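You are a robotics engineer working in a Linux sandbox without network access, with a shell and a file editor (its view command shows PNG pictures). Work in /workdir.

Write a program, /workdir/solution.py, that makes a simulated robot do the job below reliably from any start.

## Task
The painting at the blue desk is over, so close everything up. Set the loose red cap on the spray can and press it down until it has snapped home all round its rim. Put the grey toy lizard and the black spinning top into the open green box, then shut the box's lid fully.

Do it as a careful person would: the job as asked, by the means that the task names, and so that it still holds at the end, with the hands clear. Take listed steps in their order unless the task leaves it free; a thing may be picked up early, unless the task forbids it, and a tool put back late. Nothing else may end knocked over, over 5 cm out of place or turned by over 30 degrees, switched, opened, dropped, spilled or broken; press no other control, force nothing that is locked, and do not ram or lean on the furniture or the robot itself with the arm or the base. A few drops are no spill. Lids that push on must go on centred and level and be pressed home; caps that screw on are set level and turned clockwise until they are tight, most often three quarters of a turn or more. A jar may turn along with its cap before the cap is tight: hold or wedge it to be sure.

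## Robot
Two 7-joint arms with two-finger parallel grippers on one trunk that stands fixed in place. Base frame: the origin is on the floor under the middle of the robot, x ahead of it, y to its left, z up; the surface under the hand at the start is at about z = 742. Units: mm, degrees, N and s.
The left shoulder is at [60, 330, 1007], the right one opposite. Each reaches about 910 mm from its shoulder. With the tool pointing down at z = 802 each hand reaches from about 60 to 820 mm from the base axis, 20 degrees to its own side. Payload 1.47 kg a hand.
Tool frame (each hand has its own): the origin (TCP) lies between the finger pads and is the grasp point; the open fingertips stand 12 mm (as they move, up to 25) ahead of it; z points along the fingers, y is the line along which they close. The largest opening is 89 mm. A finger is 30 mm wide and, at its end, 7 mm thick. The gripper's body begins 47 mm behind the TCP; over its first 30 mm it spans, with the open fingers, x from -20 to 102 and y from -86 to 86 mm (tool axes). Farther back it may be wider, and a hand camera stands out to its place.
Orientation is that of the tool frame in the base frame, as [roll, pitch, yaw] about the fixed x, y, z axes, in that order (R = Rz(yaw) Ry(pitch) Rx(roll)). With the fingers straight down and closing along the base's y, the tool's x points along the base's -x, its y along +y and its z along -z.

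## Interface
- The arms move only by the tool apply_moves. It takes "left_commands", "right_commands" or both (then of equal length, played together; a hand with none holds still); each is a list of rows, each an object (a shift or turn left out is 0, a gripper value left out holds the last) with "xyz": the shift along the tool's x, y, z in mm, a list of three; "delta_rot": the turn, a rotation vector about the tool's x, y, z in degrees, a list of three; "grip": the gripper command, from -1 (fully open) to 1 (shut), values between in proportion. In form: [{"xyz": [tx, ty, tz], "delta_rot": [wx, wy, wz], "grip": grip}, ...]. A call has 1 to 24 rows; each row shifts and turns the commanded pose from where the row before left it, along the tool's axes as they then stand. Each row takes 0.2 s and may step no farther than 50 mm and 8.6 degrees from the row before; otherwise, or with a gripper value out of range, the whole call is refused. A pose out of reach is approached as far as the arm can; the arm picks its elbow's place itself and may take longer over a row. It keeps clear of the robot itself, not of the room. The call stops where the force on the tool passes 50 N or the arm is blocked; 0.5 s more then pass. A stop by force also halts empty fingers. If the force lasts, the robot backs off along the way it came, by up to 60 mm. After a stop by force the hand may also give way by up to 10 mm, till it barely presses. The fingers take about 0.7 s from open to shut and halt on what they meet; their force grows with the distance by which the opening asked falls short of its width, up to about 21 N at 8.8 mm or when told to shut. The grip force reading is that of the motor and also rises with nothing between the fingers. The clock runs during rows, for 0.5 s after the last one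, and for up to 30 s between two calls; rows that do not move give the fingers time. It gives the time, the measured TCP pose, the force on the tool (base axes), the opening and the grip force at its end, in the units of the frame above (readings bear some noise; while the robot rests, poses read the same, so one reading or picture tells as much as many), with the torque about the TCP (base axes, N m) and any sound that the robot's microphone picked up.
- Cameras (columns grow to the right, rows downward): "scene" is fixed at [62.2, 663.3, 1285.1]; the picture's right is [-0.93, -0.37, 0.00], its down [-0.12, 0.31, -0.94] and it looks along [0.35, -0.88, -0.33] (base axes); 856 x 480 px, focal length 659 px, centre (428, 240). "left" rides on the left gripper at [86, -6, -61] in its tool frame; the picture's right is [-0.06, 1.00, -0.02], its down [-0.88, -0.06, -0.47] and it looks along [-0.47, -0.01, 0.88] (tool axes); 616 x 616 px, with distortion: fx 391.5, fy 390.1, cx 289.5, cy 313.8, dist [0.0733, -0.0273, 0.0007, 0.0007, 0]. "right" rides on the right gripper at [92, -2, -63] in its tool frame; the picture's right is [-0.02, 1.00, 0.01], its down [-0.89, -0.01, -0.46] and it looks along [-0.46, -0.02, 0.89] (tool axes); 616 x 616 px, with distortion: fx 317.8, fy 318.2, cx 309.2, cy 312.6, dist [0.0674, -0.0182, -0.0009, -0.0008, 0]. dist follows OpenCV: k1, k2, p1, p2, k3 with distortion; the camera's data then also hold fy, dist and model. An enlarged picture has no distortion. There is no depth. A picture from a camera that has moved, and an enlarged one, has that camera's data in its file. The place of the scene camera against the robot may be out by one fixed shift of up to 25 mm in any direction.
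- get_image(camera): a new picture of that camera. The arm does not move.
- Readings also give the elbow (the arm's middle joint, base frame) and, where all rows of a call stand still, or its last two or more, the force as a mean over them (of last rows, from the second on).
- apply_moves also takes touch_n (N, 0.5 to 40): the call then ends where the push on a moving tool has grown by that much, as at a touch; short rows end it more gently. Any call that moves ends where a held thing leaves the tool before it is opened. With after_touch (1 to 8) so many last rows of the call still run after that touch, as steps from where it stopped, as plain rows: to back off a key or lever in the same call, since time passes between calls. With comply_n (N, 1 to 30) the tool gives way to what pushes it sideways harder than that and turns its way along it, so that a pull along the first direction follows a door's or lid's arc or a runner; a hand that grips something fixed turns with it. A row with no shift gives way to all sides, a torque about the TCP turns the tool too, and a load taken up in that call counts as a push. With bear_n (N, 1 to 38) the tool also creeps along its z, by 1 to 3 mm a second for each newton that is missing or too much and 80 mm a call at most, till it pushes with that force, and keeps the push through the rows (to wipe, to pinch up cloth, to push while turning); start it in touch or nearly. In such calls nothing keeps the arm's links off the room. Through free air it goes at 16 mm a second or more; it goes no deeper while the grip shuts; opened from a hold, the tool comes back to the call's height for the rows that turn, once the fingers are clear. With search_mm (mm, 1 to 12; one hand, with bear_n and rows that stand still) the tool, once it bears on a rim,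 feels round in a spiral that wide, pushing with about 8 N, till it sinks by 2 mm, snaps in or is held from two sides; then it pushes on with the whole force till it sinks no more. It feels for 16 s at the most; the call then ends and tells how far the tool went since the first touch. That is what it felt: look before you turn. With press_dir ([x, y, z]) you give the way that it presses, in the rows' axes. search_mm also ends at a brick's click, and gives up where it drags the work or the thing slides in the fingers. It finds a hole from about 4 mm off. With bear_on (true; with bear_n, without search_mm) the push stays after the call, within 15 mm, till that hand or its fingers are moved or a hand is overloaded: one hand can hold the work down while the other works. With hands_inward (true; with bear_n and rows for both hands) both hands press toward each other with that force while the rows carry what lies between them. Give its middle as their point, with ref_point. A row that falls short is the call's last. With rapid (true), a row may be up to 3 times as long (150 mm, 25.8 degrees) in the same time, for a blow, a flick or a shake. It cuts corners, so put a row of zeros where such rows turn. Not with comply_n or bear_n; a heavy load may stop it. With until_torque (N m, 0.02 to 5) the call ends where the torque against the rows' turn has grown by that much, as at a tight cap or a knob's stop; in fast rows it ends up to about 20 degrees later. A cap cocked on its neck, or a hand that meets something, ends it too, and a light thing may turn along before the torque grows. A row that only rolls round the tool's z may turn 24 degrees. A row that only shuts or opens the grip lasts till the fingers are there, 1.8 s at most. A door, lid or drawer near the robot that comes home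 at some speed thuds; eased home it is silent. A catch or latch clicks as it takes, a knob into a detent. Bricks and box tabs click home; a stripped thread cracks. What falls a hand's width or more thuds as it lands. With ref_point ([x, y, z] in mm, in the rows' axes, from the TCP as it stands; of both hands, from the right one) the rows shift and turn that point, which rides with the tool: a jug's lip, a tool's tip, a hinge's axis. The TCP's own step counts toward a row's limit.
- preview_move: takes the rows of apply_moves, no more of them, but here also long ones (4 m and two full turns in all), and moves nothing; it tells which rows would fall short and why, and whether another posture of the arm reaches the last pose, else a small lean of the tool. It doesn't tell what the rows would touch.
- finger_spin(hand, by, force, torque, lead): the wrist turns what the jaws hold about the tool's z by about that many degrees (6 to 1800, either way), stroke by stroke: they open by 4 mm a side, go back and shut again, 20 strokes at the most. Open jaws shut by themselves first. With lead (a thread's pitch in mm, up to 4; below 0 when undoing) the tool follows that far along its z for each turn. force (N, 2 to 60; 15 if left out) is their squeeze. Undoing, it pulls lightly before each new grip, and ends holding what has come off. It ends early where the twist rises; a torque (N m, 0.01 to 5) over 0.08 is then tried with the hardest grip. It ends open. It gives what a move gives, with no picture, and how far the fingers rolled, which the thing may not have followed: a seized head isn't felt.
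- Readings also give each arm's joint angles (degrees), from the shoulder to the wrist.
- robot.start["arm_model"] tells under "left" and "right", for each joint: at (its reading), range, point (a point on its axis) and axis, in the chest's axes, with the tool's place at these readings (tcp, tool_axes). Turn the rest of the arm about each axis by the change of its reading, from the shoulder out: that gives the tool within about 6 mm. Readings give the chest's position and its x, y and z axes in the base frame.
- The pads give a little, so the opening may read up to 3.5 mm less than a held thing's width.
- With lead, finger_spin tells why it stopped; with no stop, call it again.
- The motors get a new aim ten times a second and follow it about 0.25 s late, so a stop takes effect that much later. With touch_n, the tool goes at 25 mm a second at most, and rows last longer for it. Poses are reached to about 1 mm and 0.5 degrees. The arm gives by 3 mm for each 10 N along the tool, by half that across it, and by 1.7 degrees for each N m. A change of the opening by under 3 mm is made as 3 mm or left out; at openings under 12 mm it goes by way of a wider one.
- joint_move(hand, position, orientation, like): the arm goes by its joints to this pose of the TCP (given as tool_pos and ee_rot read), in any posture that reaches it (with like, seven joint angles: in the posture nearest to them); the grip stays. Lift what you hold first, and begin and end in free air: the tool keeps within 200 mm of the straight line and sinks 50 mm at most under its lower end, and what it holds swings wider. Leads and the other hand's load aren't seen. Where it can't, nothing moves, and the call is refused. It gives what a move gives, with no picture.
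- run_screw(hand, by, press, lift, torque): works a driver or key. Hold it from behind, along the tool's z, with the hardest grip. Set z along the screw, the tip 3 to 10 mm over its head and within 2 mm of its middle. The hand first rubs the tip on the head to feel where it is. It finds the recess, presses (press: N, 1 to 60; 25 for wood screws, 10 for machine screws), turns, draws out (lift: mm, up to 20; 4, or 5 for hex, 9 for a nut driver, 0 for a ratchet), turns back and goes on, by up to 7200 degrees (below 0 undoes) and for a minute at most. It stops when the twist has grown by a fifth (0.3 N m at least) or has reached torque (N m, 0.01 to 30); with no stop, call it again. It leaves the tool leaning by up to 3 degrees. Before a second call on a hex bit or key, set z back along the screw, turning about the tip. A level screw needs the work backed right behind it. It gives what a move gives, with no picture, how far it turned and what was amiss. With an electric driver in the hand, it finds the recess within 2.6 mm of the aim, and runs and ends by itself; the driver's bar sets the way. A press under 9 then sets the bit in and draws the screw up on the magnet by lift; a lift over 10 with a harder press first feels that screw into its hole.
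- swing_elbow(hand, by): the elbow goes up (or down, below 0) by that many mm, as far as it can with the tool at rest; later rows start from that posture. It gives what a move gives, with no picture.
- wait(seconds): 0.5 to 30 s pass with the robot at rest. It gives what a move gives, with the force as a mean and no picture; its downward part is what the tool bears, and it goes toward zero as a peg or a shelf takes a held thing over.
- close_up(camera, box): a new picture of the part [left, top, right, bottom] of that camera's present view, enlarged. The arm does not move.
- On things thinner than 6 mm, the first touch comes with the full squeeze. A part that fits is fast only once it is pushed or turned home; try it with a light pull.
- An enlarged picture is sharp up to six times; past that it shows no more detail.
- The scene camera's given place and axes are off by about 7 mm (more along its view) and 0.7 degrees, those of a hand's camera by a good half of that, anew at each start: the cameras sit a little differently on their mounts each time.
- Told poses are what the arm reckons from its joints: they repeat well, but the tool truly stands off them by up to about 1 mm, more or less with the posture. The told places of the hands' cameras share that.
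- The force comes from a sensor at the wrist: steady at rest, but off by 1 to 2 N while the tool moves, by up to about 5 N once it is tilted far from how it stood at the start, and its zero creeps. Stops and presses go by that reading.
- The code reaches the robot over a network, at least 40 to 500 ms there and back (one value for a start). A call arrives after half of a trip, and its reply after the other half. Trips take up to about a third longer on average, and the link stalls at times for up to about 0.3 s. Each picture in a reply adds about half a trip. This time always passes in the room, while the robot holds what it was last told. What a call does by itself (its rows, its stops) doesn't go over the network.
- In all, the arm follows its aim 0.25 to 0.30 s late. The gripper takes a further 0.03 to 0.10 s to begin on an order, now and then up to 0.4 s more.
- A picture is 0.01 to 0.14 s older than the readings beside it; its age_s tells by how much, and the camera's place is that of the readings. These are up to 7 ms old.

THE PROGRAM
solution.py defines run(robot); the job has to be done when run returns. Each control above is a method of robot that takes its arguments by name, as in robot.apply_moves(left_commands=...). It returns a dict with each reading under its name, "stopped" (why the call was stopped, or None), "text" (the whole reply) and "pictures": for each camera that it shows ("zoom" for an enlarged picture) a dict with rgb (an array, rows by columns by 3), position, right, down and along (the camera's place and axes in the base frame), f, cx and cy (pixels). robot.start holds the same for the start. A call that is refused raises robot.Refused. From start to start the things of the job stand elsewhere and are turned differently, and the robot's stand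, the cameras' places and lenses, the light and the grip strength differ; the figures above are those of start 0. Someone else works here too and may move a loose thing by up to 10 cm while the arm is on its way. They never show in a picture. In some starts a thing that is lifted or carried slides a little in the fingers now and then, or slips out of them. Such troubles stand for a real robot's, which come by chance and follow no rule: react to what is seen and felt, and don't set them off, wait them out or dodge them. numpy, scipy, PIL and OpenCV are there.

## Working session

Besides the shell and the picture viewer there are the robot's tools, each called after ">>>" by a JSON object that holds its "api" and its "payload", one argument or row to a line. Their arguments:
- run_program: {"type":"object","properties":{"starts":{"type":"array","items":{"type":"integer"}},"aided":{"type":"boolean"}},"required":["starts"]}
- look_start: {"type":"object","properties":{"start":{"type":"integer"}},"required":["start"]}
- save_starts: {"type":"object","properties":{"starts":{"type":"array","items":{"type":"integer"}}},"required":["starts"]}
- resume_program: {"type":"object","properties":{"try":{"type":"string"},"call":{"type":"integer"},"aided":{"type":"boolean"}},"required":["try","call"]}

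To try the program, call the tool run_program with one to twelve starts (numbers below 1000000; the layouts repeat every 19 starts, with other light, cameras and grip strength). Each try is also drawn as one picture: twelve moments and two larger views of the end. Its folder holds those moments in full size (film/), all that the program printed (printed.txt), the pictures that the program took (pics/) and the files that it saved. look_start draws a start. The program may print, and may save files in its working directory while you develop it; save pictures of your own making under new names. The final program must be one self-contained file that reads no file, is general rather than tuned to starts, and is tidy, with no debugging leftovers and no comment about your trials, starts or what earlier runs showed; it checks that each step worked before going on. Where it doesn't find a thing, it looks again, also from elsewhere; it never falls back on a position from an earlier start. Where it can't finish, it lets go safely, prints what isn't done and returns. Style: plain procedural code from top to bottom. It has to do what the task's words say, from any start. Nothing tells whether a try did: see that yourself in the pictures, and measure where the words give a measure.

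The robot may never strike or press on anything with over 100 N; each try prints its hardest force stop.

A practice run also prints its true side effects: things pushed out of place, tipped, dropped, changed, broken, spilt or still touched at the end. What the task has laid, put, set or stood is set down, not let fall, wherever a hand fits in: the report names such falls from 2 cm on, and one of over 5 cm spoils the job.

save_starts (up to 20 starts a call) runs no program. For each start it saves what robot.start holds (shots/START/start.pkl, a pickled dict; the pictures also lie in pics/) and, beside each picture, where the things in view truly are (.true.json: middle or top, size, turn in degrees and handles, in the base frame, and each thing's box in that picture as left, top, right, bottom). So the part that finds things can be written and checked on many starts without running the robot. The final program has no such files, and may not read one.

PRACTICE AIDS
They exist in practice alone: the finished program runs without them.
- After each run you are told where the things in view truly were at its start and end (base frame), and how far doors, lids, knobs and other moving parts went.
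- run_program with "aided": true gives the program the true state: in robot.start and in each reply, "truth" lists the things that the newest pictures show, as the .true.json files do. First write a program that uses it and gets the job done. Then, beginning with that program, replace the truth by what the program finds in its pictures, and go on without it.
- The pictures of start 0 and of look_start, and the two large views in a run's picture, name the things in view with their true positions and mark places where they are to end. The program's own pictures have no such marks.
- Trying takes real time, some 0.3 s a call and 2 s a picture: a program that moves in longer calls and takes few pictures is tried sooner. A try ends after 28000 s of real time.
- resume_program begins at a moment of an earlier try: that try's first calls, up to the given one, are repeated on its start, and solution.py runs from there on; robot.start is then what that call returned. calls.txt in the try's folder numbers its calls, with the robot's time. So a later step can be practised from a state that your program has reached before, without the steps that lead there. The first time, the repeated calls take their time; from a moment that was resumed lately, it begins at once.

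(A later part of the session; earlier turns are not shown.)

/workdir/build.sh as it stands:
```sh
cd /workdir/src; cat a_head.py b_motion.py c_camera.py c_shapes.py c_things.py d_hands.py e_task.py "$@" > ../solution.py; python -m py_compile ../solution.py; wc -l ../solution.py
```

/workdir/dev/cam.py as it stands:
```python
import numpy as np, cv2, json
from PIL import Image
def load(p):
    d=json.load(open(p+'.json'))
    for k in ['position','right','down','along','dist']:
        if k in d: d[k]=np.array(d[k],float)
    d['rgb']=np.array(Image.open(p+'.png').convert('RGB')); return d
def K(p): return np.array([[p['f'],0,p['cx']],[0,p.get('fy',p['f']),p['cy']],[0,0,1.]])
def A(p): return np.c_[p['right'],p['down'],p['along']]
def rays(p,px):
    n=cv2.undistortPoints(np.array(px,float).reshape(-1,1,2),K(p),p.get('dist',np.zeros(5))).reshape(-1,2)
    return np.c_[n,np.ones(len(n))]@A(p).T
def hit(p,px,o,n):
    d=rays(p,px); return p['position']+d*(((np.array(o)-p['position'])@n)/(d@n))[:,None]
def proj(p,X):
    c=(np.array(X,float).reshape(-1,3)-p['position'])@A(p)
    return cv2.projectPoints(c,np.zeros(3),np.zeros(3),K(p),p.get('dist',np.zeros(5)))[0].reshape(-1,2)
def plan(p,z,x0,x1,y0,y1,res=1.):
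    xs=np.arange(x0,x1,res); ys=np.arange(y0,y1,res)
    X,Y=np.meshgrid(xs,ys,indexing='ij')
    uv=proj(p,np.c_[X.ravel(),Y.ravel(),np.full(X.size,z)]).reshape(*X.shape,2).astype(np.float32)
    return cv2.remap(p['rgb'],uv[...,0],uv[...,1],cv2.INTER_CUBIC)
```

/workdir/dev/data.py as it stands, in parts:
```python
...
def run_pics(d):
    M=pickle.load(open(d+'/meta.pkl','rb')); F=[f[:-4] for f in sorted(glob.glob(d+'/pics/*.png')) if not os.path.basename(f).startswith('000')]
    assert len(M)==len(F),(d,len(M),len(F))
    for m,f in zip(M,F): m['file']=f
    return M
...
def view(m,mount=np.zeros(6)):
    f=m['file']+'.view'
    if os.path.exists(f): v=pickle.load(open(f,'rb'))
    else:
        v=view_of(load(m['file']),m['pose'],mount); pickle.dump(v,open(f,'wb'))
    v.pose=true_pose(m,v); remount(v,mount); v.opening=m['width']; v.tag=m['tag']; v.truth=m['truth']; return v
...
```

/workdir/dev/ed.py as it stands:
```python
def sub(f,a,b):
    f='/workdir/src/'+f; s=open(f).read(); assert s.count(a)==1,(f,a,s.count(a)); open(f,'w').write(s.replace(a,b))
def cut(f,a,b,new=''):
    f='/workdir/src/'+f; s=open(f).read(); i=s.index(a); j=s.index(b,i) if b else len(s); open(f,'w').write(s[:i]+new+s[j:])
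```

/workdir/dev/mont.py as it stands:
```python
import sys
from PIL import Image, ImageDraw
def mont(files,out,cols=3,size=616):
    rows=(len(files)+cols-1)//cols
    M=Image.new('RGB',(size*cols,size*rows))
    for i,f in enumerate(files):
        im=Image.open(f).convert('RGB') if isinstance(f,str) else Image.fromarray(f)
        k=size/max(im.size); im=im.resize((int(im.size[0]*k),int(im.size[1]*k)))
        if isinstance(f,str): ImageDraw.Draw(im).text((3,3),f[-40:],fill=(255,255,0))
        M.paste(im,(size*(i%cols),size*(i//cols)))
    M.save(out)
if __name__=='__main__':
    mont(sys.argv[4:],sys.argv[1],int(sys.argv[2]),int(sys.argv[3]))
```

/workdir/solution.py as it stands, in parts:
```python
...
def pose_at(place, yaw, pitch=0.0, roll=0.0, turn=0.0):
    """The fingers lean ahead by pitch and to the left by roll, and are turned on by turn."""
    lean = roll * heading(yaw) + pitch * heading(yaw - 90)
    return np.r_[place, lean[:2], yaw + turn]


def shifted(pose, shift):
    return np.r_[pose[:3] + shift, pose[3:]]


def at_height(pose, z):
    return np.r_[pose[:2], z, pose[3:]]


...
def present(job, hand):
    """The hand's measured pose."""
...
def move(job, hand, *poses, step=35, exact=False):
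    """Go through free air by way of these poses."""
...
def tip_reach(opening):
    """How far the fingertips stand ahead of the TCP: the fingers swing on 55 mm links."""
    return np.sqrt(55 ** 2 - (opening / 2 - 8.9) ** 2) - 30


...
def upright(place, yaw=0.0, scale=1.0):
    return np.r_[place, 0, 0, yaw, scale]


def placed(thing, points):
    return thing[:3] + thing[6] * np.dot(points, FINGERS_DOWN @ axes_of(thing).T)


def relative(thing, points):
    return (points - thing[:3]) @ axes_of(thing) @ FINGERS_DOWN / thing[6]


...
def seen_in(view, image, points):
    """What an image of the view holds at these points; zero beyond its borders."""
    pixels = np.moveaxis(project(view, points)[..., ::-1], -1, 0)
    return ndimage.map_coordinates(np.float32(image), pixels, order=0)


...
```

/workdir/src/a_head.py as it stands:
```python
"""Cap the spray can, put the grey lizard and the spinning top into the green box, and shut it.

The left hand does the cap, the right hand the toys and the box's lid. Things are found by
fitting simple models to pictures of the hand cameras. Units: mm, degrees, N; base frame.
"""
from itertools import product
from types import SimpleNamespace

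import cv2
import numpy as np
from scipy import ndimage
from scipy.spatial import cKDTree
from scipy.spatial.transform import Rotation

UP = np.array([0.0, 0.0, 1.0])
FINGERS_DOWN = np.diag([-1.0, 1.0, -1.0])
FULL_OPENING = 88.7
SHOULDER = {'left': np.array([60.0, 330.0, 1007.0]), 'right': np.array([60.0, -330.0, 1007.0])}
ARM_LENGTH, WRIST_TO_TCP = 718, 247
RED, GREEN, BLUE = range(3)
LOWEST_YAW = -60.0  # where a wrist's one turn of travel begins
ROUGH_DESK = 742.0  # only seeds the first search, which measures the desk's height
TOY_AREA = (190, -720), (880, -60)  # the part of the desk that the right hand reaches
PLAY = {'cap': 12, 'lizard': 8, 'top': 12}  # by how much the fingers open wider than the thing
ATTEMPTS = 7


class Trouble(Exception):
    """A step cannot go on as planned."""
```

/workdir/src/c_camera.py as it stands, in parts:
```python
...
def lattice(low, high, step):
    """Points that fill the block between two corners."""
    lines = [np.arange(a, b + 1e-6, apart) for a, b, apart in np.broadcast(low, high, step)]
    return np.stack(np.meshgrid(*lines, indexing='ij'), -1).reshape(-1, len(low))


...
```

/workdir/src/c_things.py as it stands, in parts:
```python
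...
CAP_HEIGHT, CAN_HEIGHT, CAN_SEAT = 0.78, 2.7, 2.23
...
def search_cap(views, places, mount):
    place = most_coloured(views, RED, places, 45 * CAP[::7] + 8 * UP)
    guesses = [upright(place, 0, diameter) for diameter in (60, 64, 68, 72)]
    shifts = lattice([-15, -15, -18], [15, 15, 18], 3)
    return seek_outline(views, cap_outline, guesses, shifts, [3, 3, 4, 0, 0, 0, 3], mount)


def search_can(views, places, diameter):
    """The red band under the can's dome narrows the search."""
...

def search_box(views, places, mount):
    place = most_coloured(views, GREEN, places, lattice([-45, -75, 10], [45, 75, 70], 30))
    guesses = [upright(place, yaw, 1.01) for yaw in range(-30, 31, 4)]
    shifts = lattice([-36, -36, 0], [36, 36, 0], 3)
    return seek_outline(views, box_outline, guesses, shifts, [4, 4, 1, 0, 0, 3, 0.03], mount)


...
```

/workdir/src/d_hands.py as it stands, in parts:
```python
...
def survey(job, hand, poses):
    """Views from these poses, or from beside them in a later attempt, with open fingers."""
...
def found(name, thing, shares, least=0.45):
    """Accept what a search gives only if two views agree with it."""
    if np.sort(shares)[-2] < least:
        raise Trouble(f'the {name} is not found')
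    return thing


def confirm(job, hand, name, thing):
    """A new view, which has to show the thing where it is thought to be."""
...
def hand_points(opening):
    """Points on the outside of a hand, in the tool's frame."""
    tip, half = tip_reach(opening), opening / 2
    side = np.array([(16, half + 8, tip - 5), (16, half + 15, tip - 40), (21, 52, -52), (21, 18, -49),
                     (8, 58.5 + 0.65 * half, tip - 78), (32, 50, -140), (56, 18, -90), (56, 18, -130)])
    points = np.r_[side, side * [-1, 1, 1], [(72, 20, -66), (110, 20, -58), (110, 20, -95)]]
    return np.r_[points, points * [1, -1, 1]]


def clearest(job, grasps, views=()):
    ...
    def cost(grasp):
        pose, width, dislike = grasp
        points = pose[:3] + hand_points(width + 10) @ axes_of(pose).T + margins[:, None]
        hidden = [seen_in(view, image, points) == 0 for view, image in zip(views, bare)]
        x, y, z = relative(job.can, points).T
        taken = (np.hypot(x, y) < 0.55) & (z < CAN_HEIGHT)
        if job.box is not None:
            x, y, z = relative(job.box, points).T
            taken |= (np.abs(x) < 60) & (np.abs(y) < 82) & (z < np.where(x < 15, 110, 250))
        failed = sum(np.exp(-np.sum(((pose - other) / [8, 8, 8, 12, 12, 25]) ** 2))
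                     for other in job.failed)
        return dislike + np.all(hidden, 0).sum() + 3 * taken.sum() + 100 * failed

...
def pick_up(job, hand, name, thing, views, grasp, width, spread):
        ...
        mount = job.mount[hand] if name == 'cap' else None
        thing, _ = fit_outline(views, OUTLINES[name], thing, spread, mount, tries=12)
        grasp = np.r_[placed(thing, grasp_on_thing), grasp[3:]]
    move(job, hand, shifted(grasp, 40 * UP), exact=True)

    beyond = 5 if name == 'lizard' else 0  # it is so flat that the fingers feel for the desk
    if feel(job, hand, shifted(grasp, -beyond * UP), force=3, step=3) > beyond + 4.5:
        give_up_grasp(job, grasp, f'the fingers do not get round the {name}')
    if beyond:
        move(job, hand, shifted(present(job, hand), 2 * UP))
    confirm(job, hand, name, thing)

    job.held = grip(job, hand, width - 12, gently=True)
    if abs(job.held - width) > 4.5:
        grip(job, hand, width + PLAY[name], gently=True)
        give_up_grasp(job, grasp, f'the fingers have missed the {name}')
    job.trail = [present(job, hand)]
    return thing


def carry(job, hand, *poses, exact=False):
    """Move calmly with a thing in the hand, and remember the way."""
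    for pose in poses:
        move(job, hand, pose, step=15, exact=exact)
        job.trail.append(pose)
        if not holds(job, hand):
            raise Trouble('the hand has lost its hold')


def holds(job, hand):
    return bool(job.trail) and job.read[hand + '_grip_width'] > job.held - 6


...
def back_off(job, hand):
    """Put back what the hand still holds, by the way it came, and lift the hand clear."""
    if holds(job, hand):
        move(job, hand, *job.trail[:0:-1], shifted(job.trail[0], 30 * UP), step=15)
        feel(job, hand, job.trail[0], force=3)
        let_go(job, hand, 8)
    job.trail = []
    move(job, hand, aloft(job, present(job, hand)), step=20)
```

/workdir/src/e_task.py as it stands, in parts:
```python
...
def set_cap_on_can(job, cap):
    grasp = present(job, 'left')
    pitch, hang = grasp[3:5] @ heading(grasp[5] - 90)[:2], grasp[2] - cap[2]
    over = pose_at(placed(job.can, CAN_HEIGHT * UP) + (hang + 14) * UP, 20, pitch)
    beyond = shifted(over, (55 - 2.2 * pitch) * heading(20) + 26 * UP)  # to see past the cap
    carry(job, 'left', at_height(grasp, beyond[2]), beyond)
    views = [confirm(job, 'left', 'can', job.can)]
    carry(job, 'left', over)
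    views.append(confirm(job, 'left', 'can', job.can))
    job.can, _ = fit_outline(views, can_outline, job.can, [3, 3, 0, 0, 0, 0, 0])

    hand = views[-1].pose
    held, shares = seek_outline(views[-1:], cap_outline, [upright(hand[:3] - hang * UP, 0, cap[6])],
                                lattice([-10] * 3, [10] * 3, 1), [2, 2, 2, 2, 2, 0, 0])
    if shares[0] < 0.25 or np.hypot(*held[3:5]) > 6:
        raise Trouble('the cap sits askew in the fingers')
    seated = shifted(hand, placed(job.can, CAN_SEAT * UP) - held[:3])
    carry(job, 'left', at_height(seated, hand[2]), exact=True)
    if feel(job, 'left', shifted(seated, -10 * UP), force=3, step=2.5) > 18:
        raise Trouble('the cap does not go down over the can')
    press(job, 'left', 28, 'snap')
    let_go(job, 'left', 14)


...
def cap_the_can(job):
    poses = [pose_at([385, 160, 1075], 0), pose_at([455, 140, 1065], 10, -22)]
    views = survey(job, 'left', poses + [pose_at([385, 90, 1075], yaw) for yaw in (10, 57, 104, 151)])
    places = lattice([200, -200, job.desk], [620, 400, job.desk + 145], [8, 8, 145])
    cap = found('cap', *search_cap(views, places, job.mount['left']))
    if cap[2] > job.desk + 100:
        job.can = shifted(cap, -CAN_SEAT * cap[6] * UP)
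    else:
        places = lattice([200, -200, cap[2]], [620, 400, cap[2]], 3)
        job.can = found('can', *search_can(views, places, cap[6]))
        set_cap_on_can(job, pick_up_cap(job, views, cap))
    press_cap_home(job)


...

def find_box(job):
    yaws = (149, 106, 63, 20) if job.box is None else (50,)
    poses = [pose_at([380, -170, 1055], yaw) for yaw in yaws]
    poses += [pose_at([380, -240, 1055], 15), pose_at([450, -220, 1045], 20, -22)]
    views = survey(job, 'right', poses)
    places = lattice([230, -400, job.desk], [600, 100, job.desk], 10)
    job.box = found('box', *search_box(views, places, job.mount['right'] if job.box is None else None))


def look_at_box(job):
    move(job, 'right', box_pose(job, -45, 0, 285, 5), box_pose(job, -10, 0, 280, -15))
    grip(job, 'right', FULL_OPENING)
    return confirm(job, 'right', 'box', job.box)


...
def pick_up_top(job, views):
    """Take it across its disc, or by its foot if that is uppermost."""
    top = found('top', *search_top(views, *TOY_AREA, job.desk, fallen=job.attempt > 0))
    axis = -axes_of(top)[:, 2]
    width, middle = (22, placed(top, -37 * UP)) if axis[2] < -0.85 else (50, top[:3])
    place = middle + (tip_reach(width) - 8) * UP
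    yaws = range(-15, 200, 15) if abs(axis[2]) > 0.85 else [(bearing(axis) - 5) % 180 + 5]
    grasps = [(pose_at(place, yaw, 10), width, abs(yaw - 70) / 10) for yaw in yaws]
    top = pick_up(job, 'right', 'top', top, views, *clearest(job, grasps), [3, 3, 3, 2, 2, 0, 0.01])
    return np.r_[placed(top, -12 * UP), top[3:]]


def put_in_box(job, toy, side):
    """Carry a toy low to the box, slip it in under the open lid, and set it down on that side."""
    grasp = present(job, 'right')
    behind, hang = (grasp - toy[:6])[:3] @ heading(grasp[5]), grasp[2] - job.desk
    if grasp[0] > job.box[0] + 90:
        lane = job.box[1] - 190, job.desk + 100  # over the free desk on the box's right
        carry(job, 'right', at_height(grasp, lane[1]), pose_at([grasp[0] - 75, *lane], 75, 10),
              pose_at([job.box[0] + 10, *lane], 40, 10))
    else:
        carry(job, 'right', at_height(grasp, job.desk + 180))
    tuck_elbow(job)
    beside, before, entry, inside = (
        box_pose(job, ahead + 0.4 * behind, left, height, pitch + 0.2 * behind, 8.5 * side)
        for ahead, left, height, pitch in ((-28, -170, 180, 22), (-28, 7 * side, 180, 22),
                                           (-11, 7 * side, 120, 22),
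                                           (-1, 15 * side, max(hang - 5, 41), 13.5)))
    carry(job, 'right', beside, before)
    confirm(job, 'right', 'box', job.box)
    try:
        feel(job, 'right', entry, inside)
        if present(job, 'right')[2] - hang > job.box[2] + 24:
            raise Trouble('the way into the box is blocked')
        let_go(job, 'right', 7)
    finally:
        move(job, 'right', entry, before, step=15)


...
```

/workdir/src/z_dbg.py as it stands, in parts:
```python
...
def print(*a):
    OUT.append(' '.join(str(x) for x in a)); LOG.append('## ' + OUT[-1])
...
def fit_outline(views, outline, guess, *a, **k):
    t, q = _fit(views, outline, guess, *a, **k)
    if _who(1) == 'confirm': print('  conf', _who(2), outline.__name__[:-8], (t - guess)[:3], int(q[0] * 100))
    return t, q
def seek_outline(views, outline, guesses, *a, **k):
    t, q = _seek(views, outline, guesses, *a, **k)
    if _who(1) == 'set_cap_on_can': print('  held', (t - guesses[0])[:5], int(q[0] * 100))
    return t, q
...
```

```bash
cd /workdir/dev; cat > lay.py <<'E'
import glob,pickle,re,numpy as np
seen={}
for d in sorted(glob.glob('../runs/01[4-7]*')):
    try: M=pickle.load(open(d+'/meta.pkl','rb'))
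    except Exception: continue
    s=int(d.split('start')[1]); F={}
    for m in M:
        for k,t in m['truth'].items(): F.setdefault(k,t)
    seen[s]=F
for s in sorted(seen):
    F=seen[s]
    print(s,' | '.join(f"{k[:7]} {int(F[k]['centre'][0])},{int(F[k]['centre'][1])}"+(f" y{F[k].get('yaw')}" if k in('green parts box',) else '') for k in ('lid','spray can','green parts box','grey','black','spinning top','nozzle tray','black tray','spool feeder') if k in F))
for k in ('nozzle tray','black tray','spool feeder','relief picture'): print(k,F.get(k))
E
python lay.py; ls ../runs/017_start12/pics | tr '\n' ' '
```

```text
0 lid 453,137 | spray c 459,45 | green p 393,-129 y-93.0 | grey 676,-421 | black 602,-396 | spinnin 667,-259 | nozzle  672,-288 | black t 580,-519 | spool f 672,30
1 lid 463,42 | spray c 358,-69 | green p 430,-200 y-82.0 | grey 711,-522 | black 634,-497 | spinnin 704,-377 | nozzle  707,-405 | black t 608,-619 | spool f 716,-72
2 lid 375,170 | spray c 298,222 | green p 367,-122 y-98.0 | grey 653,-417 | black 570,-396 | spinnin 654,-272 | nozzle  649,-303 | black t 538,-519 | spool f 640,31
3 lid 416,156 | spray c 386,51 | green p 380,-105 y-94.0 | grey 690,-372 | black 609,-352 | spinnin 653,-213 | nozzle  662,-244 | black t 553,-477 | spool f 643,79
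4 lid 391,81 | spray c 438,-42 | green p 376,-168 y-102.0 | grey 633,-499 | black 559,-466 | spinnin 641,-340 | nozzle  639,-375 | black t 527,-586 | spool f 665,-46
5 lid 481,130 | spray c 315,62 | green p 376,-124 y-104.0 | grey 640,-454 | black 563,-433 | spinnin 629,-319 | nozzle  632,-349 | black t 530,-554 | spool f 673,-15
6 lid 420,164 | spray c 323,51 | green p 345,-101 y-94.0 | grey 619,-415 | black 538,-392 | spinnin 599,-280 | nozzle  598,-312 | black t 488,-506 | spool f 625,32
7 lid 402,131 | spray c 330,59 | green p 372,-120 y-86.0 | grey 673,-389 | black 595,-384 | spinnin 670,-246 | nozzle  672,-276 | black t 581,-508 | spool f 637,47
8 lid 389,127 | spray c 303,176 | green p 374,-120 y-98.0 | grey 676,-391 | black 593,-382 | spinnin 625,-255 | nozzle  636,-287 | black t 579,-506 | spool f 636,49
9 lid 420,137 | spray c 339,30 | green p 362,-114 y-90.0 | grey 673,-386 | black 602,-380 | spinnin 665,-260 | nozzle  657,-282 | black t 591,-505 | spool f 632,51
10 lid 345,201 | spray c 305,105 | green p 362,-88 y-80.0 | grey 669,-357 | black 593,-346 | spinnin 631,-231 | nozzle  638,-253 | black t 583,-471 | spool f 620,86
11 lid 446,84 | spray c 466,-6 | green p 365,-140 y-81.0 | grey 635,-457 | black 553,-445 | spinnin 651,-319 | nozzle  647,-343 | black t 521,-565 | spool f 660,-26
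12 lid 474,212 | spray c 423,91 | green p 435,-90 y-84.0 | grey 727,-393 | black 651,-370 | spinnin 700,-243 | nozzle  704,-266 | black t 594,-493 | spool f 705,59
13 lid 422,153 | spray c 316,50 | green p 373,-121 y-89.0 | grey 655,-416 | black 579,-394 | spinnin 621,-267 | nozzle  627,-301 | black t 557,-517 | spool f 648,33
14 lid 517,198 | spray c 374,219 | green p 467,-55 y-78.0 | grey 790,-313 | black 711,-309 | spinnin 759,-176 | nozzle  754,-199 | black t 667,-428 | spool f 725,123
15 lid 372,201 | spray c 300,23 | green p 353,-110 y-87.0 | grey 619,-439 | black 543,-416 | spinnin 633,-304 | nozzle  623,-331 | black t 464,-515 | spool f 646,4
16 lid 424,156 | spray c 310,155 | green p 425,-107 y-87.0 | grey 730,-378 | black 653,-365 | spinnin 738,-240 | nozzle  730,-267 | black t 641,-490 | spool f 687,66
nozzle tray {'name': 'nozzle tray', 'centre': [730.0, -267.0, 767.0], 'size': [100.0, 36.0, 28.0], 'yaw': -100.0, 'tilt': 0, 'foot_top_z': [753.0, 781.0]}
black tray {'name': 'black tray', 'centre': [641.0, -490.0, 778.0], 'size': [167.0, 112.0, 50.0], 'yaw': -87.0, 'tilt': 0, 'foot_top_z': [753.0, 802.0]}
spool feeder {'name': 'spool feeder', 'centre': [687.0, 66.0, 817.0], 'size': [392.0, 285.0, 128.0], 'yaw': -87.0, 'tilt': 0, 'foot_top_z': [753.0, 881.0]}
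relief picture {'name': 'relief picture', 'centre': [796.0, -431.0, 798.0], 'size': [141.0, 66.0, 90.0], 'yaw': -105.0, 'tilt': 0, 'foot_top_z': [753.0, 843.0]}
000_left.json 000_left.png 000_right.json 000_right.png 000_scene.json 000_scene.png 008_left.json 008_left.png 012_left.json 012_left.png 015_left.json 015_left.png 019_left.json 019_left.png 022_left.json 022_left.png 026_left.json 026_left.png 033_left.json 033_left.png 037_left.json 037_left.png 048_left.json 048_left.png 052_left.json 052_left.png 055_left.json 055_left.png 059_left.json 059_left.png 063_left.json 063_left.png 066_left.json 066_left.png 073_left.json 073_left.png 077_left.json 077_left.png 086_left.json 086_left.png 089_left.json 089_left.png 093_left.json 093_left.png 096_left.json 096_left.png 100_left.json 100_left.png 103_left.json 103_left.png 110_left.json 110_left.png 113_left.json 113_left.png 120_left.json 120_left.png 126_left.json 126_left.png 130_left.json 130_left.png 145_left.json 145_left.png 231_left.json 231_left.png 238_right.json 238_right.png 241_right.json 241_right.png 245_right.json 245_right.png 248_right.json 248_right.png 251_right.json 251_right.png 254_right.json 254_right.png 260_right.json 260_right.png 265_right.json 265_right.png 268_right.json 268_right.png 271_right.json 271_right.png 275_right.json 275_right.png 280_right.json 280_right.png 283_right.json 283_right.png 289_right.json 289_right.png 292_right.json 292_right.png 295_right.json 295_right.png 300_right.json 300_right.png 306_right.json 306_right.png 309_right.json 309_right.png 312_right.json 312_right.png 315_right.json 315_right.png 322_right.json 322_right.png 325_right.json 325_right.png 331_right.json 331_right.png 339_right.json 339_right.png 342_right.json 342_right.png 345_right.json 345_right.png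 349_right.json 349_right.png 355_right.json 355_right.png 358_right.json 358_right.png 361_right.json 361_right.png 364_right.json 364_right.png 369_right.json 369_right.png 373_right.json 373_right.png 380_right.json 380_right.png 390_right.json 390_right.png 390_right.view 398_right.json 398_right.png 402_right.json 402_right.png 405_right.json 405_right.png 409_right.json 409_right.png 414_right.json 414_right.png 419_right.json 419_right.png 422_right.json 422_right.png 425_right.json 425_right.png 428_right.json 428_right.png 435_right.json 435_right.png 438_right.json 438_right.png 444_right.json 444_right.png 454_right.json 454_right.png 462_right.json 462_right.png 466_right.json 466_right.png 469_right.json 469_right.png 473_right.json 473_right.png 490_right.json 490_right.png 
```

```bash
cd /workdir/dev; python - <<'E'
import cv2,numpy as np
d='../runs/017_start12/pics/'
ims=[cv2.imread(d+f) for f in ('271_right.png','275_right.png','012_left.png')]
im=np.hstack([cv2.resize(np.uint8((i/255.)**.7*255),(480,480),interpolation=cv2.INTER_AREA) for i in ims]); cv2.imwrite('../v/a.png',im)
E
ls ../v | head -3
```

```text
a.png
m_left0.png
m_left1.png
```

View /workdir/v/a.png

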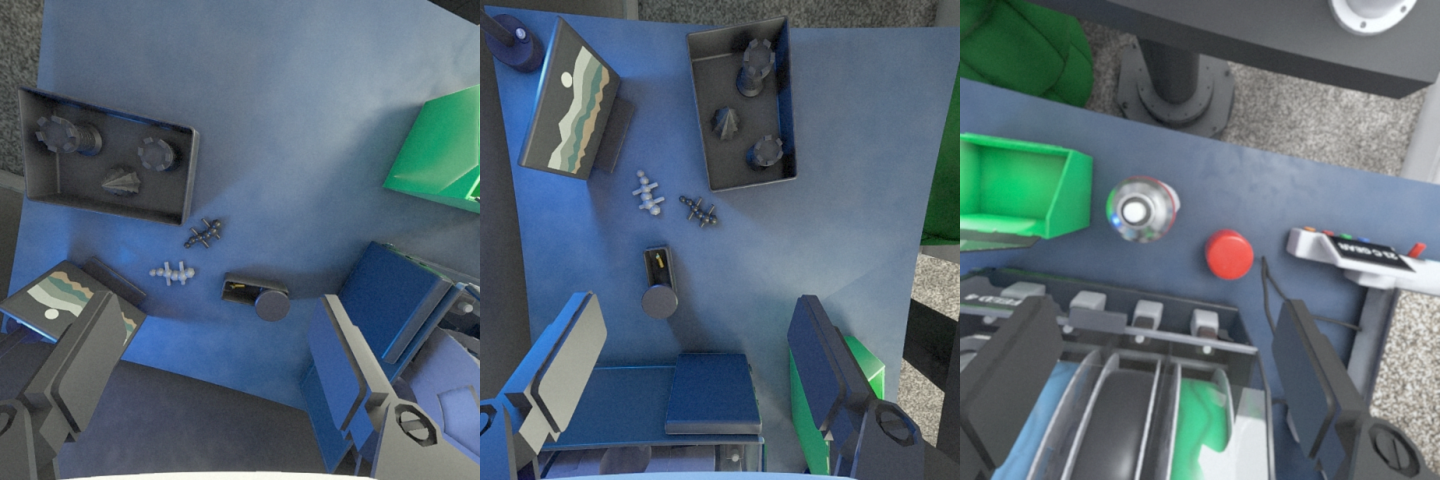

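```bash
cd /workdir/dev; export OMP_NUM_THREADS=1; cat > t_lbox.py <<'E'
from data import *
for d in sorted(glob.glob('../runs/01[67]*')):
    M=run_pics(d); L=[m for m in M if m['hand']=='left']
    mount=[m for m in L if m['tag'].startswith('pick_up')][0]['mount']
    V=[view(m,mount) for m in L[:6]]
    desk=L[-1]['desk']
    t0=time.time(); box,q=search_box(V,lattice([230,-400,desk],[600,100,desk],10),None)
    ref=[m['box'] for m in M if m['box'] is not None]
    print(d[8:],box,np.int32(q*100),ref[0] if ref else None,round(time.time()-t0,1))
    C=[m for m in L if m['tag']=='set_cap_on_can:can'][-2:]
    V=[view(m,m['mount']) for m in C]; can=C[0]['can']; tr=np.array(C[0]['truth']['spray can']['centre'][:2])
    a,_=fit_outline(V,can_outline,can,[3,3,0,0,0,0,0]); b,_=fit_outline(V[1:],can_outline,can,[3,3,0,0,0,0,0])
    print('    can prior',can[:2]-tr,'two',a[:2]-tr,'one',b[:2]-tr)
E
python t_lbox.py
```

```text
016_start14 [468.  -53.9 748.1   0.    0.   11.9   1. ] [79 70 78 70 51 54] [468.4 -55.1 747.5   0.    0.   11.7   1. ] 2.2
    can prior [ 0.4 -0.6] two [ 0.9 -0.2] one [0.7 0.2]
016_start7 [ 373.5 -121.1  737.9    0.     0.     3.6    1. ] [44 53 57 36 33 47] [ 374.3 -119.2  737.1    0.     0.     3.9    1. ] 1.9
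    can prior [ 0.2 -0.7] two [ 0.  -0.7] one [ 0.1 -0.7]
017_start12 [436.8 -89.  743.4   0.    0.    5.9   1. ] [59 60 62 45 43 64] [436.4 -89.8 743.7   0.    0.    5.6   1. ] 2.0
    can prior [0.1 0.8] two [0.2 0.9] one [0.1 0.8]
017_start13 [ 376.  -121.6  736.2    0.     0.     1.3    1. ] [15 48 47 23  8 51] [ 375.1 -121.3  736.6    0.     0.     1.3    1. ] 1.8
    can prior [ 0.6 -0.4] two [ 0.7 -0.5] one [ 0.8 -0.3]
017_start15 [ 356.6 -110.1  754.2    0.     0.     3.2    1. ] [34 55 60 51 51 64] None 2.2
    can prior [ 1.6 -0.3] two [ 1.3 -0.5] one [ 1.6 -0.4]
017_start7 [ 373.8 -121.5  737.2    0.     0.     3.8    1. ] [46 54 57 36 35 50] [ 374.4 -119.   735.9    0.     0.     3.9    1. ] 2.0
    can prior [-0.4  0.1] two [ 0.  -0.1] one [-0.2 -0.3]
017_start8 [ 375.4 -119.6  743.9    0.     0.    -8.2    1. ] [45 50 55 38 34 56] [ 376.5 -120.4  744.6    0.     0.    -7.7    1. ] 2.0
    can prior [0.3 0.3] two [0.3 0.6] one [0.2 0.4]
017_start9 [ 364.3 -113.5  744.     0.     0.     0.7    1. ] [24 44 50 41 46 61] [ 363.7 -113.3  743.7    0.     0.     0.3    1. ] 2.0
    can prior [0.1 0.2] two [ 0.2 -0.2] one [-0.  -0.1]
```

```bash
cd /workdir/dev; python - <<'E'
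from ed import *
sub('a_head.py','ATTEMPTS = 7','ATTEMPTS = 10')
sub('a_head.py',"TOY_AREA = (190, -720), (880, -60)  # the part of the desk that the right hand reaches\n",
"CAN_AREA = (200, -200), (620, 400)  # the part of the desk that the left hand reaches\nTOY_AREA = (190, -720), (880, -60)  # the part that the right hand reaches\n")
sub('d_hands.py',"""    if beyond:
        move(job, hand, shifted(present(job, hand), 2 * UP))
""","")
cut('d_hands.py','def carry(','def holds(','''def carry(job, hand, *poses, exact=False):
    """Move calmly with a thing in the hand, and remember the way."""
    job.trail += poses
    move(job, hand, *poses, step=20, exact=exact)
    if not holds(job, hand):
        raise Trouble('the hand has lost its hold')


''')
sub('d_hands.py',"""        move(job, hand, *job.trail[:0:-1], shifted(job.trail[0], 30 * UP), step=15)
""","""        places = (job.trail - present(job, hand))[:, :3]
        far, legs = (np.linalg.norm(ways, axis=1) for ways in (places, np.diff(places, axis=0)))
        passed = np.argmin(far[:-1] + far[1:] - legs)
        move(job, hand, *job.trail[passed:0:-1], shifted(job.trail[0], 30 * UP), step=20)
""")
sub('d_hands.py',"""(32, 50, -140), (56, 18, -90), (56, 18, -130)])""","""(32, 50, -140), (56, 18, -90), (56, 18, -130),
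                     (32, 32, -195), (36, 36, -250)])""")
sub('d_hands.py',"""        hidden = [seen_in(view, image, points) == 0 for view, image in zip(views, bare)]
""","""        low = points[points[..., 2] < job.desk + 200]
        hidden = [seen_in(view, image, low) == 0 for view, image in zip(views, bare)]
""")
sub('d_hands.py',"""        if job.box is not None:
            x, y, z = relative(job.box, points).T
            taken |= (np.abs(x) < 60) & (np.abs(y) < 82) & (z < np.where(x < 15, 110, 250))
""","""        x, y, z = relative(job.box, points).T
        taken |= (np.abs(x) < 60) & (np.abs(y) < 82) & (z < np.where(x < 15, 110, 250))
""")
cut('e_task.py',"    grasp = present(job, 'left')\n    pitch, hang","    held, shares = seek","""    grasp = present(job, 'left')
    over = shifted(grasp, placed(job.can, CAN_HEIGHT * UP) + 14 * UP - cap[:3])
    carry(job, 'left', at_height(grasp, over[2]), over)
    view = confirm(job, 'left', 'can', job.can)
    job.can, _ = fit_outline([view], can_outline, job.can, [3, 3, 0, 0, 0, 0, 0])
    hand = view.pose
""")
sub('e_task.py',"seek_outline(views[-1:], cap_outline, [upright(hand[:3] - hang * UP, 0, cap[6])],","seek_outline([view], cap_outline, [shifted(cap, (hand - grasp)[:3])],")
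sub('e_task.py',"""    places = lattice([200, -200, job.desk], [620, 400, job.desk + 145], [8, 8, 145])
    cap = found('cap', *search_cap(views, places, job.mount['left']))
""","""    low, high = CAN_AREA
    places = lattice([*low, job.desk], [*high, job.desk + 145], [8, 8, 145])
    cap = found('cap', *search_cap(views, places, job.mount['left']))
""")
sub('e_task.py',"""        places = lattice([200, -200, cap[2]], [620, 400, cap[2]], 3)
        job.can = found('can', *search_can(views, places, cap[6]))
""","""        places = lattice([*low, cap[2]], [*high, cap[2]], 3)
        job.can = found('can', *search_can(views, places, cap[6]))
        job.box, _ = search_box(views, cap[2], None)
""")
sub('c_things.py',"def search_box(views, places, mount):\n","def search_box(views, desk, mount):\n    places = lattice([230, -400, desk], [600, 100, desk], 10)\n")
cut('e_task.py',"def find_box(","def look_at_box","""def find_box(job):
    first_time = not job.mount['right'].any()
    poses = [pose_at([380, -170, 1055], yaw) for yaw in ((149, 106, 63, 20) if first_time else (50,))]
    poses += [pose_at([380, -240, 1055], 15), pose_at([450, -220, 1045], 20, -22)]
    views = survey(job, 'right', poses)
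    job.box = found('box', *search_box(views, job.desk, job.mount['right'] if first_time else None))


""")
sub('e_task.py',"(tip_reach(width) - 8) * UP","(tip_reach(width) - 11) * UP")
sub('e_task.py',"((-28, -170, 180, 22), (-28, 7 * side, 180, 22),","((-28, -170, hang + 114, 22), (-28, 7 * side, hang + 114, 22),")
sub('e_task.py',"job.box[2] + 24","job.desk + 32")
E
cd ..; bash build.sh z_dbg.py; grep -n "tip_reach(width) - 11" -B6 -A6 solution.py | head -30
```

```text
1021 ../solution.py
821-
822-def pick_up_top(job, views):
823-    """Take it across its disc, or by its foot if that is uppermost."""
824-    top = found('top', *search_top(views, *TOY_AREA, job.desk, fallen=job.attempt > 0))
825-    axis = -axes_of(top)[:, 2]
826-    width, middle = (22, placed(top, -37 * UP)) if axis[2] < -0.85 else (50, top[:3])
827:    place = middle + (tip_reach(width) - 11) * UP
828-    yaws = range(-15, 200, 15) if abs(axis[2]) > 0.85 else [(bearing(axis) - 5) % 180 + 5]
829-    grasps = [(pose_at(place, yaw, 10), width, abs(yaw - 70) / 10) for yaw in yaws]
830-    top = pick_up(job, 'right', 'top', top, views, *clearest(job, grasps), [3, 3, 3, 2, 2, 0, 0.01])
831-    return np.r_[placed(top, -12 * UP), top[3:]]
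832-
833-
```

>>> {"api": "run_program", "payload": {
  "starts": [17,18,9,15],
  "aided": true
}}

```text
start 17: the program ran to its end; ended at 562 s after 373 calls; force stops 0; side effects: none; picture: runs/018_start17/film.png
truly, at the start (base frame, mm): spray can middle [262.0, 127.0, 840.0], turned 8.0 degrees; toy lizard middle [642.0, -393.0, 755.0], turned -71.0 degrees; green parts box inside top [350.0, -100.0, 753.0], turned -93.0 degrees; spinning top middle [641.0, -241.0, 776.0], turned -155.0 degrees; green parts box lid middle [402.0, -103.0, 927.0], turned to 112.0 degrees (shut 0.0, open 112.0); spool feeder lid middle [615.0, 63.0, 942.0], turned to -0.0 degrees (shut 0.0, open 72.0); filament spool middle [626.0, 108.0, 872.0], turned 1.0 degrees; filament spool middle [624.0, 196.0, 872.0], turned -180.0 degrees; gantry lead middle [448.0, 300.0, 829.0]; filament spool middle [627.0, 20.0, 872.0], turned 1.0 degrees; lid middle [403.0, 185.0, 775.0], turned -69.0 degrees; green parts box middle [347.0, -100.0, 810.0], turned -93.0 degrees; filament spool middle [629.0, -68.0, 872.0], turned 1.0 degrees
truly, at the end (base frame, mm): spray can middle [263.0, 126.0, 840.0], turned 8.0 degrees; green parts box inside top [351.0, -100.0, 753.0], turned -93.0 degrees; green parts box lid middle [351.0, -100.0, 855.0], turned to -0.0 degrees (shut 0.0, open 112.0); lid middle [263.0, 126.0, 925.0], turned -69.0 degrees; green parts box middle [348.0, -100.0, 810.0], turned -93.0 degrees; gantry lead middle [448.0, 300.0, 829.0]; spool feeder dry button middle [475.0, -136.0, 784.0], slid to -0.0 (shut 0.0, open 3.0); open printer preheat button middle [320.0, 321.0, 775.0], slid to -0.0 (shut 0.0, open 3.0); open printer stop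 button middle [319.0, 349.0, 775.0], slid to -0.0 (shut 0.0, open 3.0); open printer start button middle [319.0, 377.0, 775.0], slid to -0.0 (shut 0.0, open 3.0); open printer next file button middle [318.0, 405.0, 775.0], slid to -0.0 (shut 0.0, open 3.0); filament spool middle [629.0, -68.0, 872.0], turned 1.0 degrees; spool feeder lid middle [615.0, 63.0, 942.0], turned to -0.0 degrees (shut 0.0, open 72.0); open printer gantry middle [548.0, 540.0, 997.0], slid to -0.0 (shut -112.0, open 100.0); filament tube middle [536.0, 555.0, 1174.0]; open printer power switch middle [316.0, 477.0, 785.0], turned to 50.0 degrees (shut 0.0, open 50.0)
truly, parts that move: green parts box lid turns from 0 (shut) to 112 (open) degrees: 112 at the start, -0 to 112 on the way, -0 at the end; spool feeder lid turns from 0 (shut) to 72 (open) degrees: -0 at the start, -0 to -0 on the way, -0 at the end; open printer preheat button slides from 0 (shut) to 3 (open) mm: -0 at the start, -0 to -0 on the way, -0 at the end; open printer stop button slides from 0 (shut) to 3 (open) mm: -0 at the start, -0 to -0 on the way, -0 at the end; open printer next file button slides from 0 (shut) to 3 (open) mm: -0 at the start, -0 to -0 on the way, -0 at the end; open printer start button slides from 0 (shut) to 3 (open) mm: -0 at the start, -0 to -0 on the way, -0 at the end; open printer gantry slides from -112 (shut) to 100 (open) mm: -0 at the start, -0 to -0 on the way, -0 at the end; open printer power switch turns from 0 (shut) to 50 (open) degrees: 50 at the start, 50 to 50 on the way, 50 at the end

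start 18: the program ran to its end; ended at 423 s after 288 calls; force stops 0; side effects: none; picture: runs/018_start18/film.png
truly, at the start (base frame, mm): spray can middle [315.0, 164.0, 839.0], turned 138.0 degrees; toy lizard middle [656.0, -469.0, 759.0], turned -86.0 degrees; green parts box inside top [378.0, -165.0, 758.0], turned -96.0 degrees; spinning top middle [658.0, -324.0, 780.0], turned -41.0 degrees; green parts box lid middle [428.0, -170.0, 934.0], turned to 109.2 degrees (shut 0.0, open 112.0); lid middle [406.0, 86.0, 778.0], turned -67.0 degrees; spool feeder lid middle [654.0, -12.0, 946.0], turned to -0.0 degrees (shut 0.0, open 72.0); spool feeder dry button middle [501.0, -202.0, 789.0], slid to -0.0 (shut 0.0, open 3.0); model tower middle [510.0, -505.0, 787.0], turned -131.0 degrees; green parts box middle [376.0, -165.0, 815.0], turned -96.0 degrees; gantry lead middle [502.0, 235.0, 834.0]; filament spool middle [659.0, -144.0, 877.0], turned -3.0 degrees; toy lizard middle [575.0, -446.0, 759.0], turned -33.0 degrees; model tower middle [447.0, -580.0, 787.0], turned -51.0 degrees; model tree middle [510.0, -570.0, 791.0], turned -91.0 degrees; open printer preheat button middle [376.0, 264.0, 780.0], slid to -0.0 (shut 0.0, open 3.0)
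truly, at the end (base frame, mm): spray can middle [316.0, 163.0, 839.0], turned 138.0 degrees; green parts box lid middle [379.0, -165.0, 861.0], turned to -0.0 degrees (shut 0.0, open 112.0); lid middle [316.0, 163.0, 918.0], turned -64.0 degrees; green parts box middle [376.0, -165.0, 815.0], turned -96.0 degrees; spool feeder dry button middle [501.0, -202.0, 789.0], slid to -0.0 (shut 0.0, open 3.0); open printer stop button middle [377.0, 292.0, 780.0], slid to -0.0 (shut 0.0, open 3.0); open printer start button middle [378.0, 320.0, 780.0], slid to -0.0 (shut 0.0, open 3.0); open printer preheat button middle [376.0, 264.0, 780.0], slid to -0.0 (shut 0.0, open 3.0); gantry lead middle [502.0, 235.0, 834.0]; open printer next file button middle [379.0, 348.0, 780.0], slid to -0.0 (shut 0.0, open 3.0); open printer power switch middle [382.0, 420.0, 790.0], turned to 50.0 degrees (shut 0.0, open 50.0); filament spool middle [659.0, -144.0, 877.0], turned -3.0 degrees; spool feeder lid middle [654.0, -12.0, 946.0], turned to -0.0 degrees (shut 0.0, open 72.0); open printer gantry middle [617.0, 468.0, 1002.0], slid to -0.0 (shut -112.0, open 100.0); filament spool middle [663.0, -56.0, 877.0], turned -3.0 degrees; spool feeder middle [652.0, -20.0, 818.0], turned -93.0 degrees
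truly, parts that move: green parts box lid turns from 0 (shut) to 112 (open) degrees: 109.2 at the start, -0 to 109.2 on the way, -0 at the end; spool feeder lid turns from 0 (shut) to 72 (open) degrees: -0 at the start, -0 to -0 on the way, -0 at the end; spool feeder dry button slides from 0 (shut) to 3 (open) mm: -0 at the start, -0 to -0 on the way, -0 at the end; open printer preheat button slides from 0 (shut) to 3 (open) mm: -0 at the start, -0 to -0 on the way, -0 at the end; open printer stop button slides from 0 (shut) to 3 (open) mm: -0 at the start, -0 to -0 on the way, -0 at the end; open printer start button slides from 0 (shut) to 3 (open) mm: -0 at the start, -0 to -0 on the way, -0 at the end; open printer next file button slides from 0 (shut) to 3 (open) mm: -0 at the start, -0 to -0 on the way, -0 at the end; open printer power switch turns from 0 (shut) to 50 (open) degrees: 50 at the start, 50 to 50 on the way, 50 at the end

start 9: the program ran to its end; ended at 756 s after 528 calls; force stops 0; side effects: none; picture: runs/018_start9/film.png
truly, at the start (base frame, mm): spray can middle [339.0, 30.0, 829.0], turned 138.0 degrees; toy lizard middle [673.0, -386.0, 750.0], turned -81.0 degrees; green parts box inside top [364.0, -114.0, 749.0], turned -90.0 degrees; spinning top middle [665.0, -260.0, 771.0], turned -109.0 degrees; green parts box lid middle [409.0, -113.0, 927.0], turned to 103.1 degrees (shut 0.0, open 112.0); spool feeder lid middle [632.0, 59.0, 937.0], turned to -0.0 degrees (shut 0.0, open 72.0); green parts box middle [362.0, -114.0, 807.0], turned -90.0 degrees; filament spool middle [641.0, 105.0, 868.0], turned 4.0 degrees; filament spool middle [646.0, 17.0, 868.0], turned 4.0 degrees; spool feeder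 dry button middle [501.0, -146.0, 780.0], slid to -0.0 (shut 0.0, open 3.0); filament spool middle [635.0, 193.0, 868.0], turned -177.0 degrees; lid middle [420.0, 137.0, 769.0], turned -93.0 degrees
truly, at the end (base frame, mm): spray can middle [340.0, 29.0, 829.0], turned 138.0 degrees; toy lizard middle [351.0, -255.0, 750.0], turned -104.0 degrees; green parts box inside top [364.0, -114.0, 749.0], turned -90.0 degrees; spinning top middle [665.0, -260.0, 771.0], turned -109.0 degrees; green parts box lid middle [409.0, -113.0, 927.0], turned to 103.1 degrees (shut 0.0, open 112.0); light bar middle [835.0, -561.0, 876.0], turned -94.0 degrees; relief picture middle [740.0, -497.0, 791.0], turned -128.0 degrees; light bar button middle [817.0, -559.0, 764.0], slid to -0.0 (shut 0.0, open 3.0); model tree middle [613.0, -503.0, 782.0], turned -46.0 degrees; black tray middle [591.0, -505.0, 769.0], turned -86.0 degrees; model tower middle [566.0, -458.0, 778.0], turned -86.0 degrees; toy lizard middle [602.0, -381.0, 750.0], turned -26.0 degrees; brass nozzle middle [652.0, -308.0, 753.0], turned -92.0 degrees; gantry lead middle [454.0, 289.0, 825.0]; nozzle tray middle [657.0, -282.0, 759.0], turned -102.0 degrees; open printer preheat button middle [325.0, 303.0, 771.0], slid to -0.0 (shut 0.0, open 3.0)
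truly, parts that move: green parts box lid turns from 0 (shut) to 112 (open) degrees: 103.1 at the start, 103.1 to 103.1 on the way, 103.1 at the end; spool feeder lid turns from 0 (shut) to 72 (open) degrees: -0 at the start, -0 to -0 on the way, -0 at the end; spool feeder dry button slides from 0 (shut) to 3 (open) mm: -0 at the start, -0 to -0 on the way, -0 at the end; open printer preheat button slides from 0 (shut) to 3 (open) mm: -0 at the start, -0 to -0 on the way, -0 at the end; open printer stop button slides from 0 (shut) to 3 (open) mm: -0 at the start, -0 to -0 on the way, -0 at the end; open printer start button slides from 0 (shut) to 3 (open) mm: -0 at the start, -0 to -0 on the way, -0 at the end; open printer next file button slides from 0 (shut) to 3 (open) mm: -0 at the start, -0 to -0 on the way, -0 at the end; open printer gantry slides from -112 (shut) to 100 (open) mm: -0 at the start, -0 to -0 on the way, -0 at the end

start 15: the program ran to its end; ended at 602 s after 336 calls; force stops 0; side effects: none; picture: runs/018_start15/film.png
truly, at the start (base frame, mm): spray can middle [300.0, 23.0, 843.0], turned -101.0 degrees; toy lizard middle [619.0, -439.0, 760.0], turned -88.0 degrees; green parts box inside top [356.0, -110.0, 758.0], turned -87.0 degrees; spinning top middle [633.0, -304.0, 781.0], turned -123.0 degrees; green parts box lid middle [402.0, -108.0, 927.0], turned to 108.2 degrees (shut 0.0, open 112.0); spool feeder lid middle [648.0, 12.0, 947.0], turned to -0.0 degrees (shut 0.0, open 72.0); lid middle [372.0, 201.0, 780.0], turned -107.0 degrees; gantry lead middle [517.0, 263.0, 834.0]; green parts box middle [353.0, -110.0, 813.0], turned -87.0 degrees; filament spool middle [664.0, 55.0,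 877.0], turned -6.0 degrees; filament spool middle [673.0, 143.0, 877.0], turned 173.0 degrees; filament spool middle [655.0, -32.0, 877.0], turned -6.0 degrees; spool feeder dry button middle [484.0, -168.0, 789.0], slid to -0.0 (shut 0.0, open 3.0); open printer preheat button middle [387.0, 304.0, 780.0], slid to -0.0 (shut 0.0, open 3.0); filament spool middle [645.0, -120.0, 877.0], turned -6.0 degrees; open printer stop button middle [390.0, 332.0, 780.0], slid to -0.0 (shut 0.0, open 3.0)
truly, at the end (base frame, mm): spray can middle [303.0, 22.0, 843.0], turned -101.0 degrees; green parts box inside top [357.0, -110.0, 758.0], turned -87.0 degrees; spinning top middle [363.0, -138.0, 781.0], turned -170.0 degrees; green parts box lid middle [357.0, -110.0, 857.0], turned to -0.0 degrees (shut 0.0, open 112.0); lid middle [303.0, 22.0, 926.0], turned -106.0 degrees; green parts box middle [355.0, -110.0, 813.0], turned -87.0 degrees; spool feeder dry button middle [484.0, -168.0, 789.0], slid to -0.0 (shut 0.0, open 3.0); open printer preheat button middle [387.0, 304.0, 780.0], slid to -0.0 (shut 0.0, open 3.0); open printer stop button middle [390.0, 332.0, 780.0], slid to -0.0 (shut 0.0, open 3.0); gantry lead middle [517.0, 263.0, 834.0]; open printer start button middle [393.0, 360.0, 780.0], slid to -0.0 (shut 0.0, open 3.0); open printer next file button middle [395.0, 388.0, 780.0], slid to -0.0 (shut 0.0, open 3.0); spool feeder lid middle [648.0, 12.0, 947.0], turned to -0.0 degrees (shut 0.0, open 72.0); open printer power switch middle [403.0, 460.0, 791.0], turned to 50.0 degrees (shut 0.0, open 50.0); filament spool middle [645.0, -120.0, 877.0], turned -6.0 degrees; filament spool middle [655.0, -32.0, 877.0], turned -6.0 degrees
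truly, parts that move: green parts box lid turns from 0 (shut) to 112 (open) degrees: 108.2 at the start, -0 to 108.2 on the way, -0 at the end; spool feeder lid turns from 0 (shut) to 72 (open) degrees: -0 at the start, -0 to -0 on the way, -0 at the end; spool feeder dry button slides from 0 (shut) to 3 (open) mm: -0 at the start, -0 to -0 on the way, -0 at the end; open printer preheat button slides from 0 (shut) to 3 (open) mm: -0 at the start, -0 to -0 on the way, -0 at the end; open printer stop button slides from 0 (shut) to 3 (open) mm: -0 at the start, -0 to -0 on the way, -0 at the end; open printer power switch turns from 0 (shut) to 50 (open) degrees: 50 at the start, 50 to 50 on the way, 50 at the end; open printer start button slides from 0 (shut) to 3 (open) mm: -0 at the start, -0 to -0 on the way, -0 at the end; open printer next file button slides from 0 (shut) to 3 (open) mm: -0 at the start, -0 to -0 on the way, -0 at the end
```

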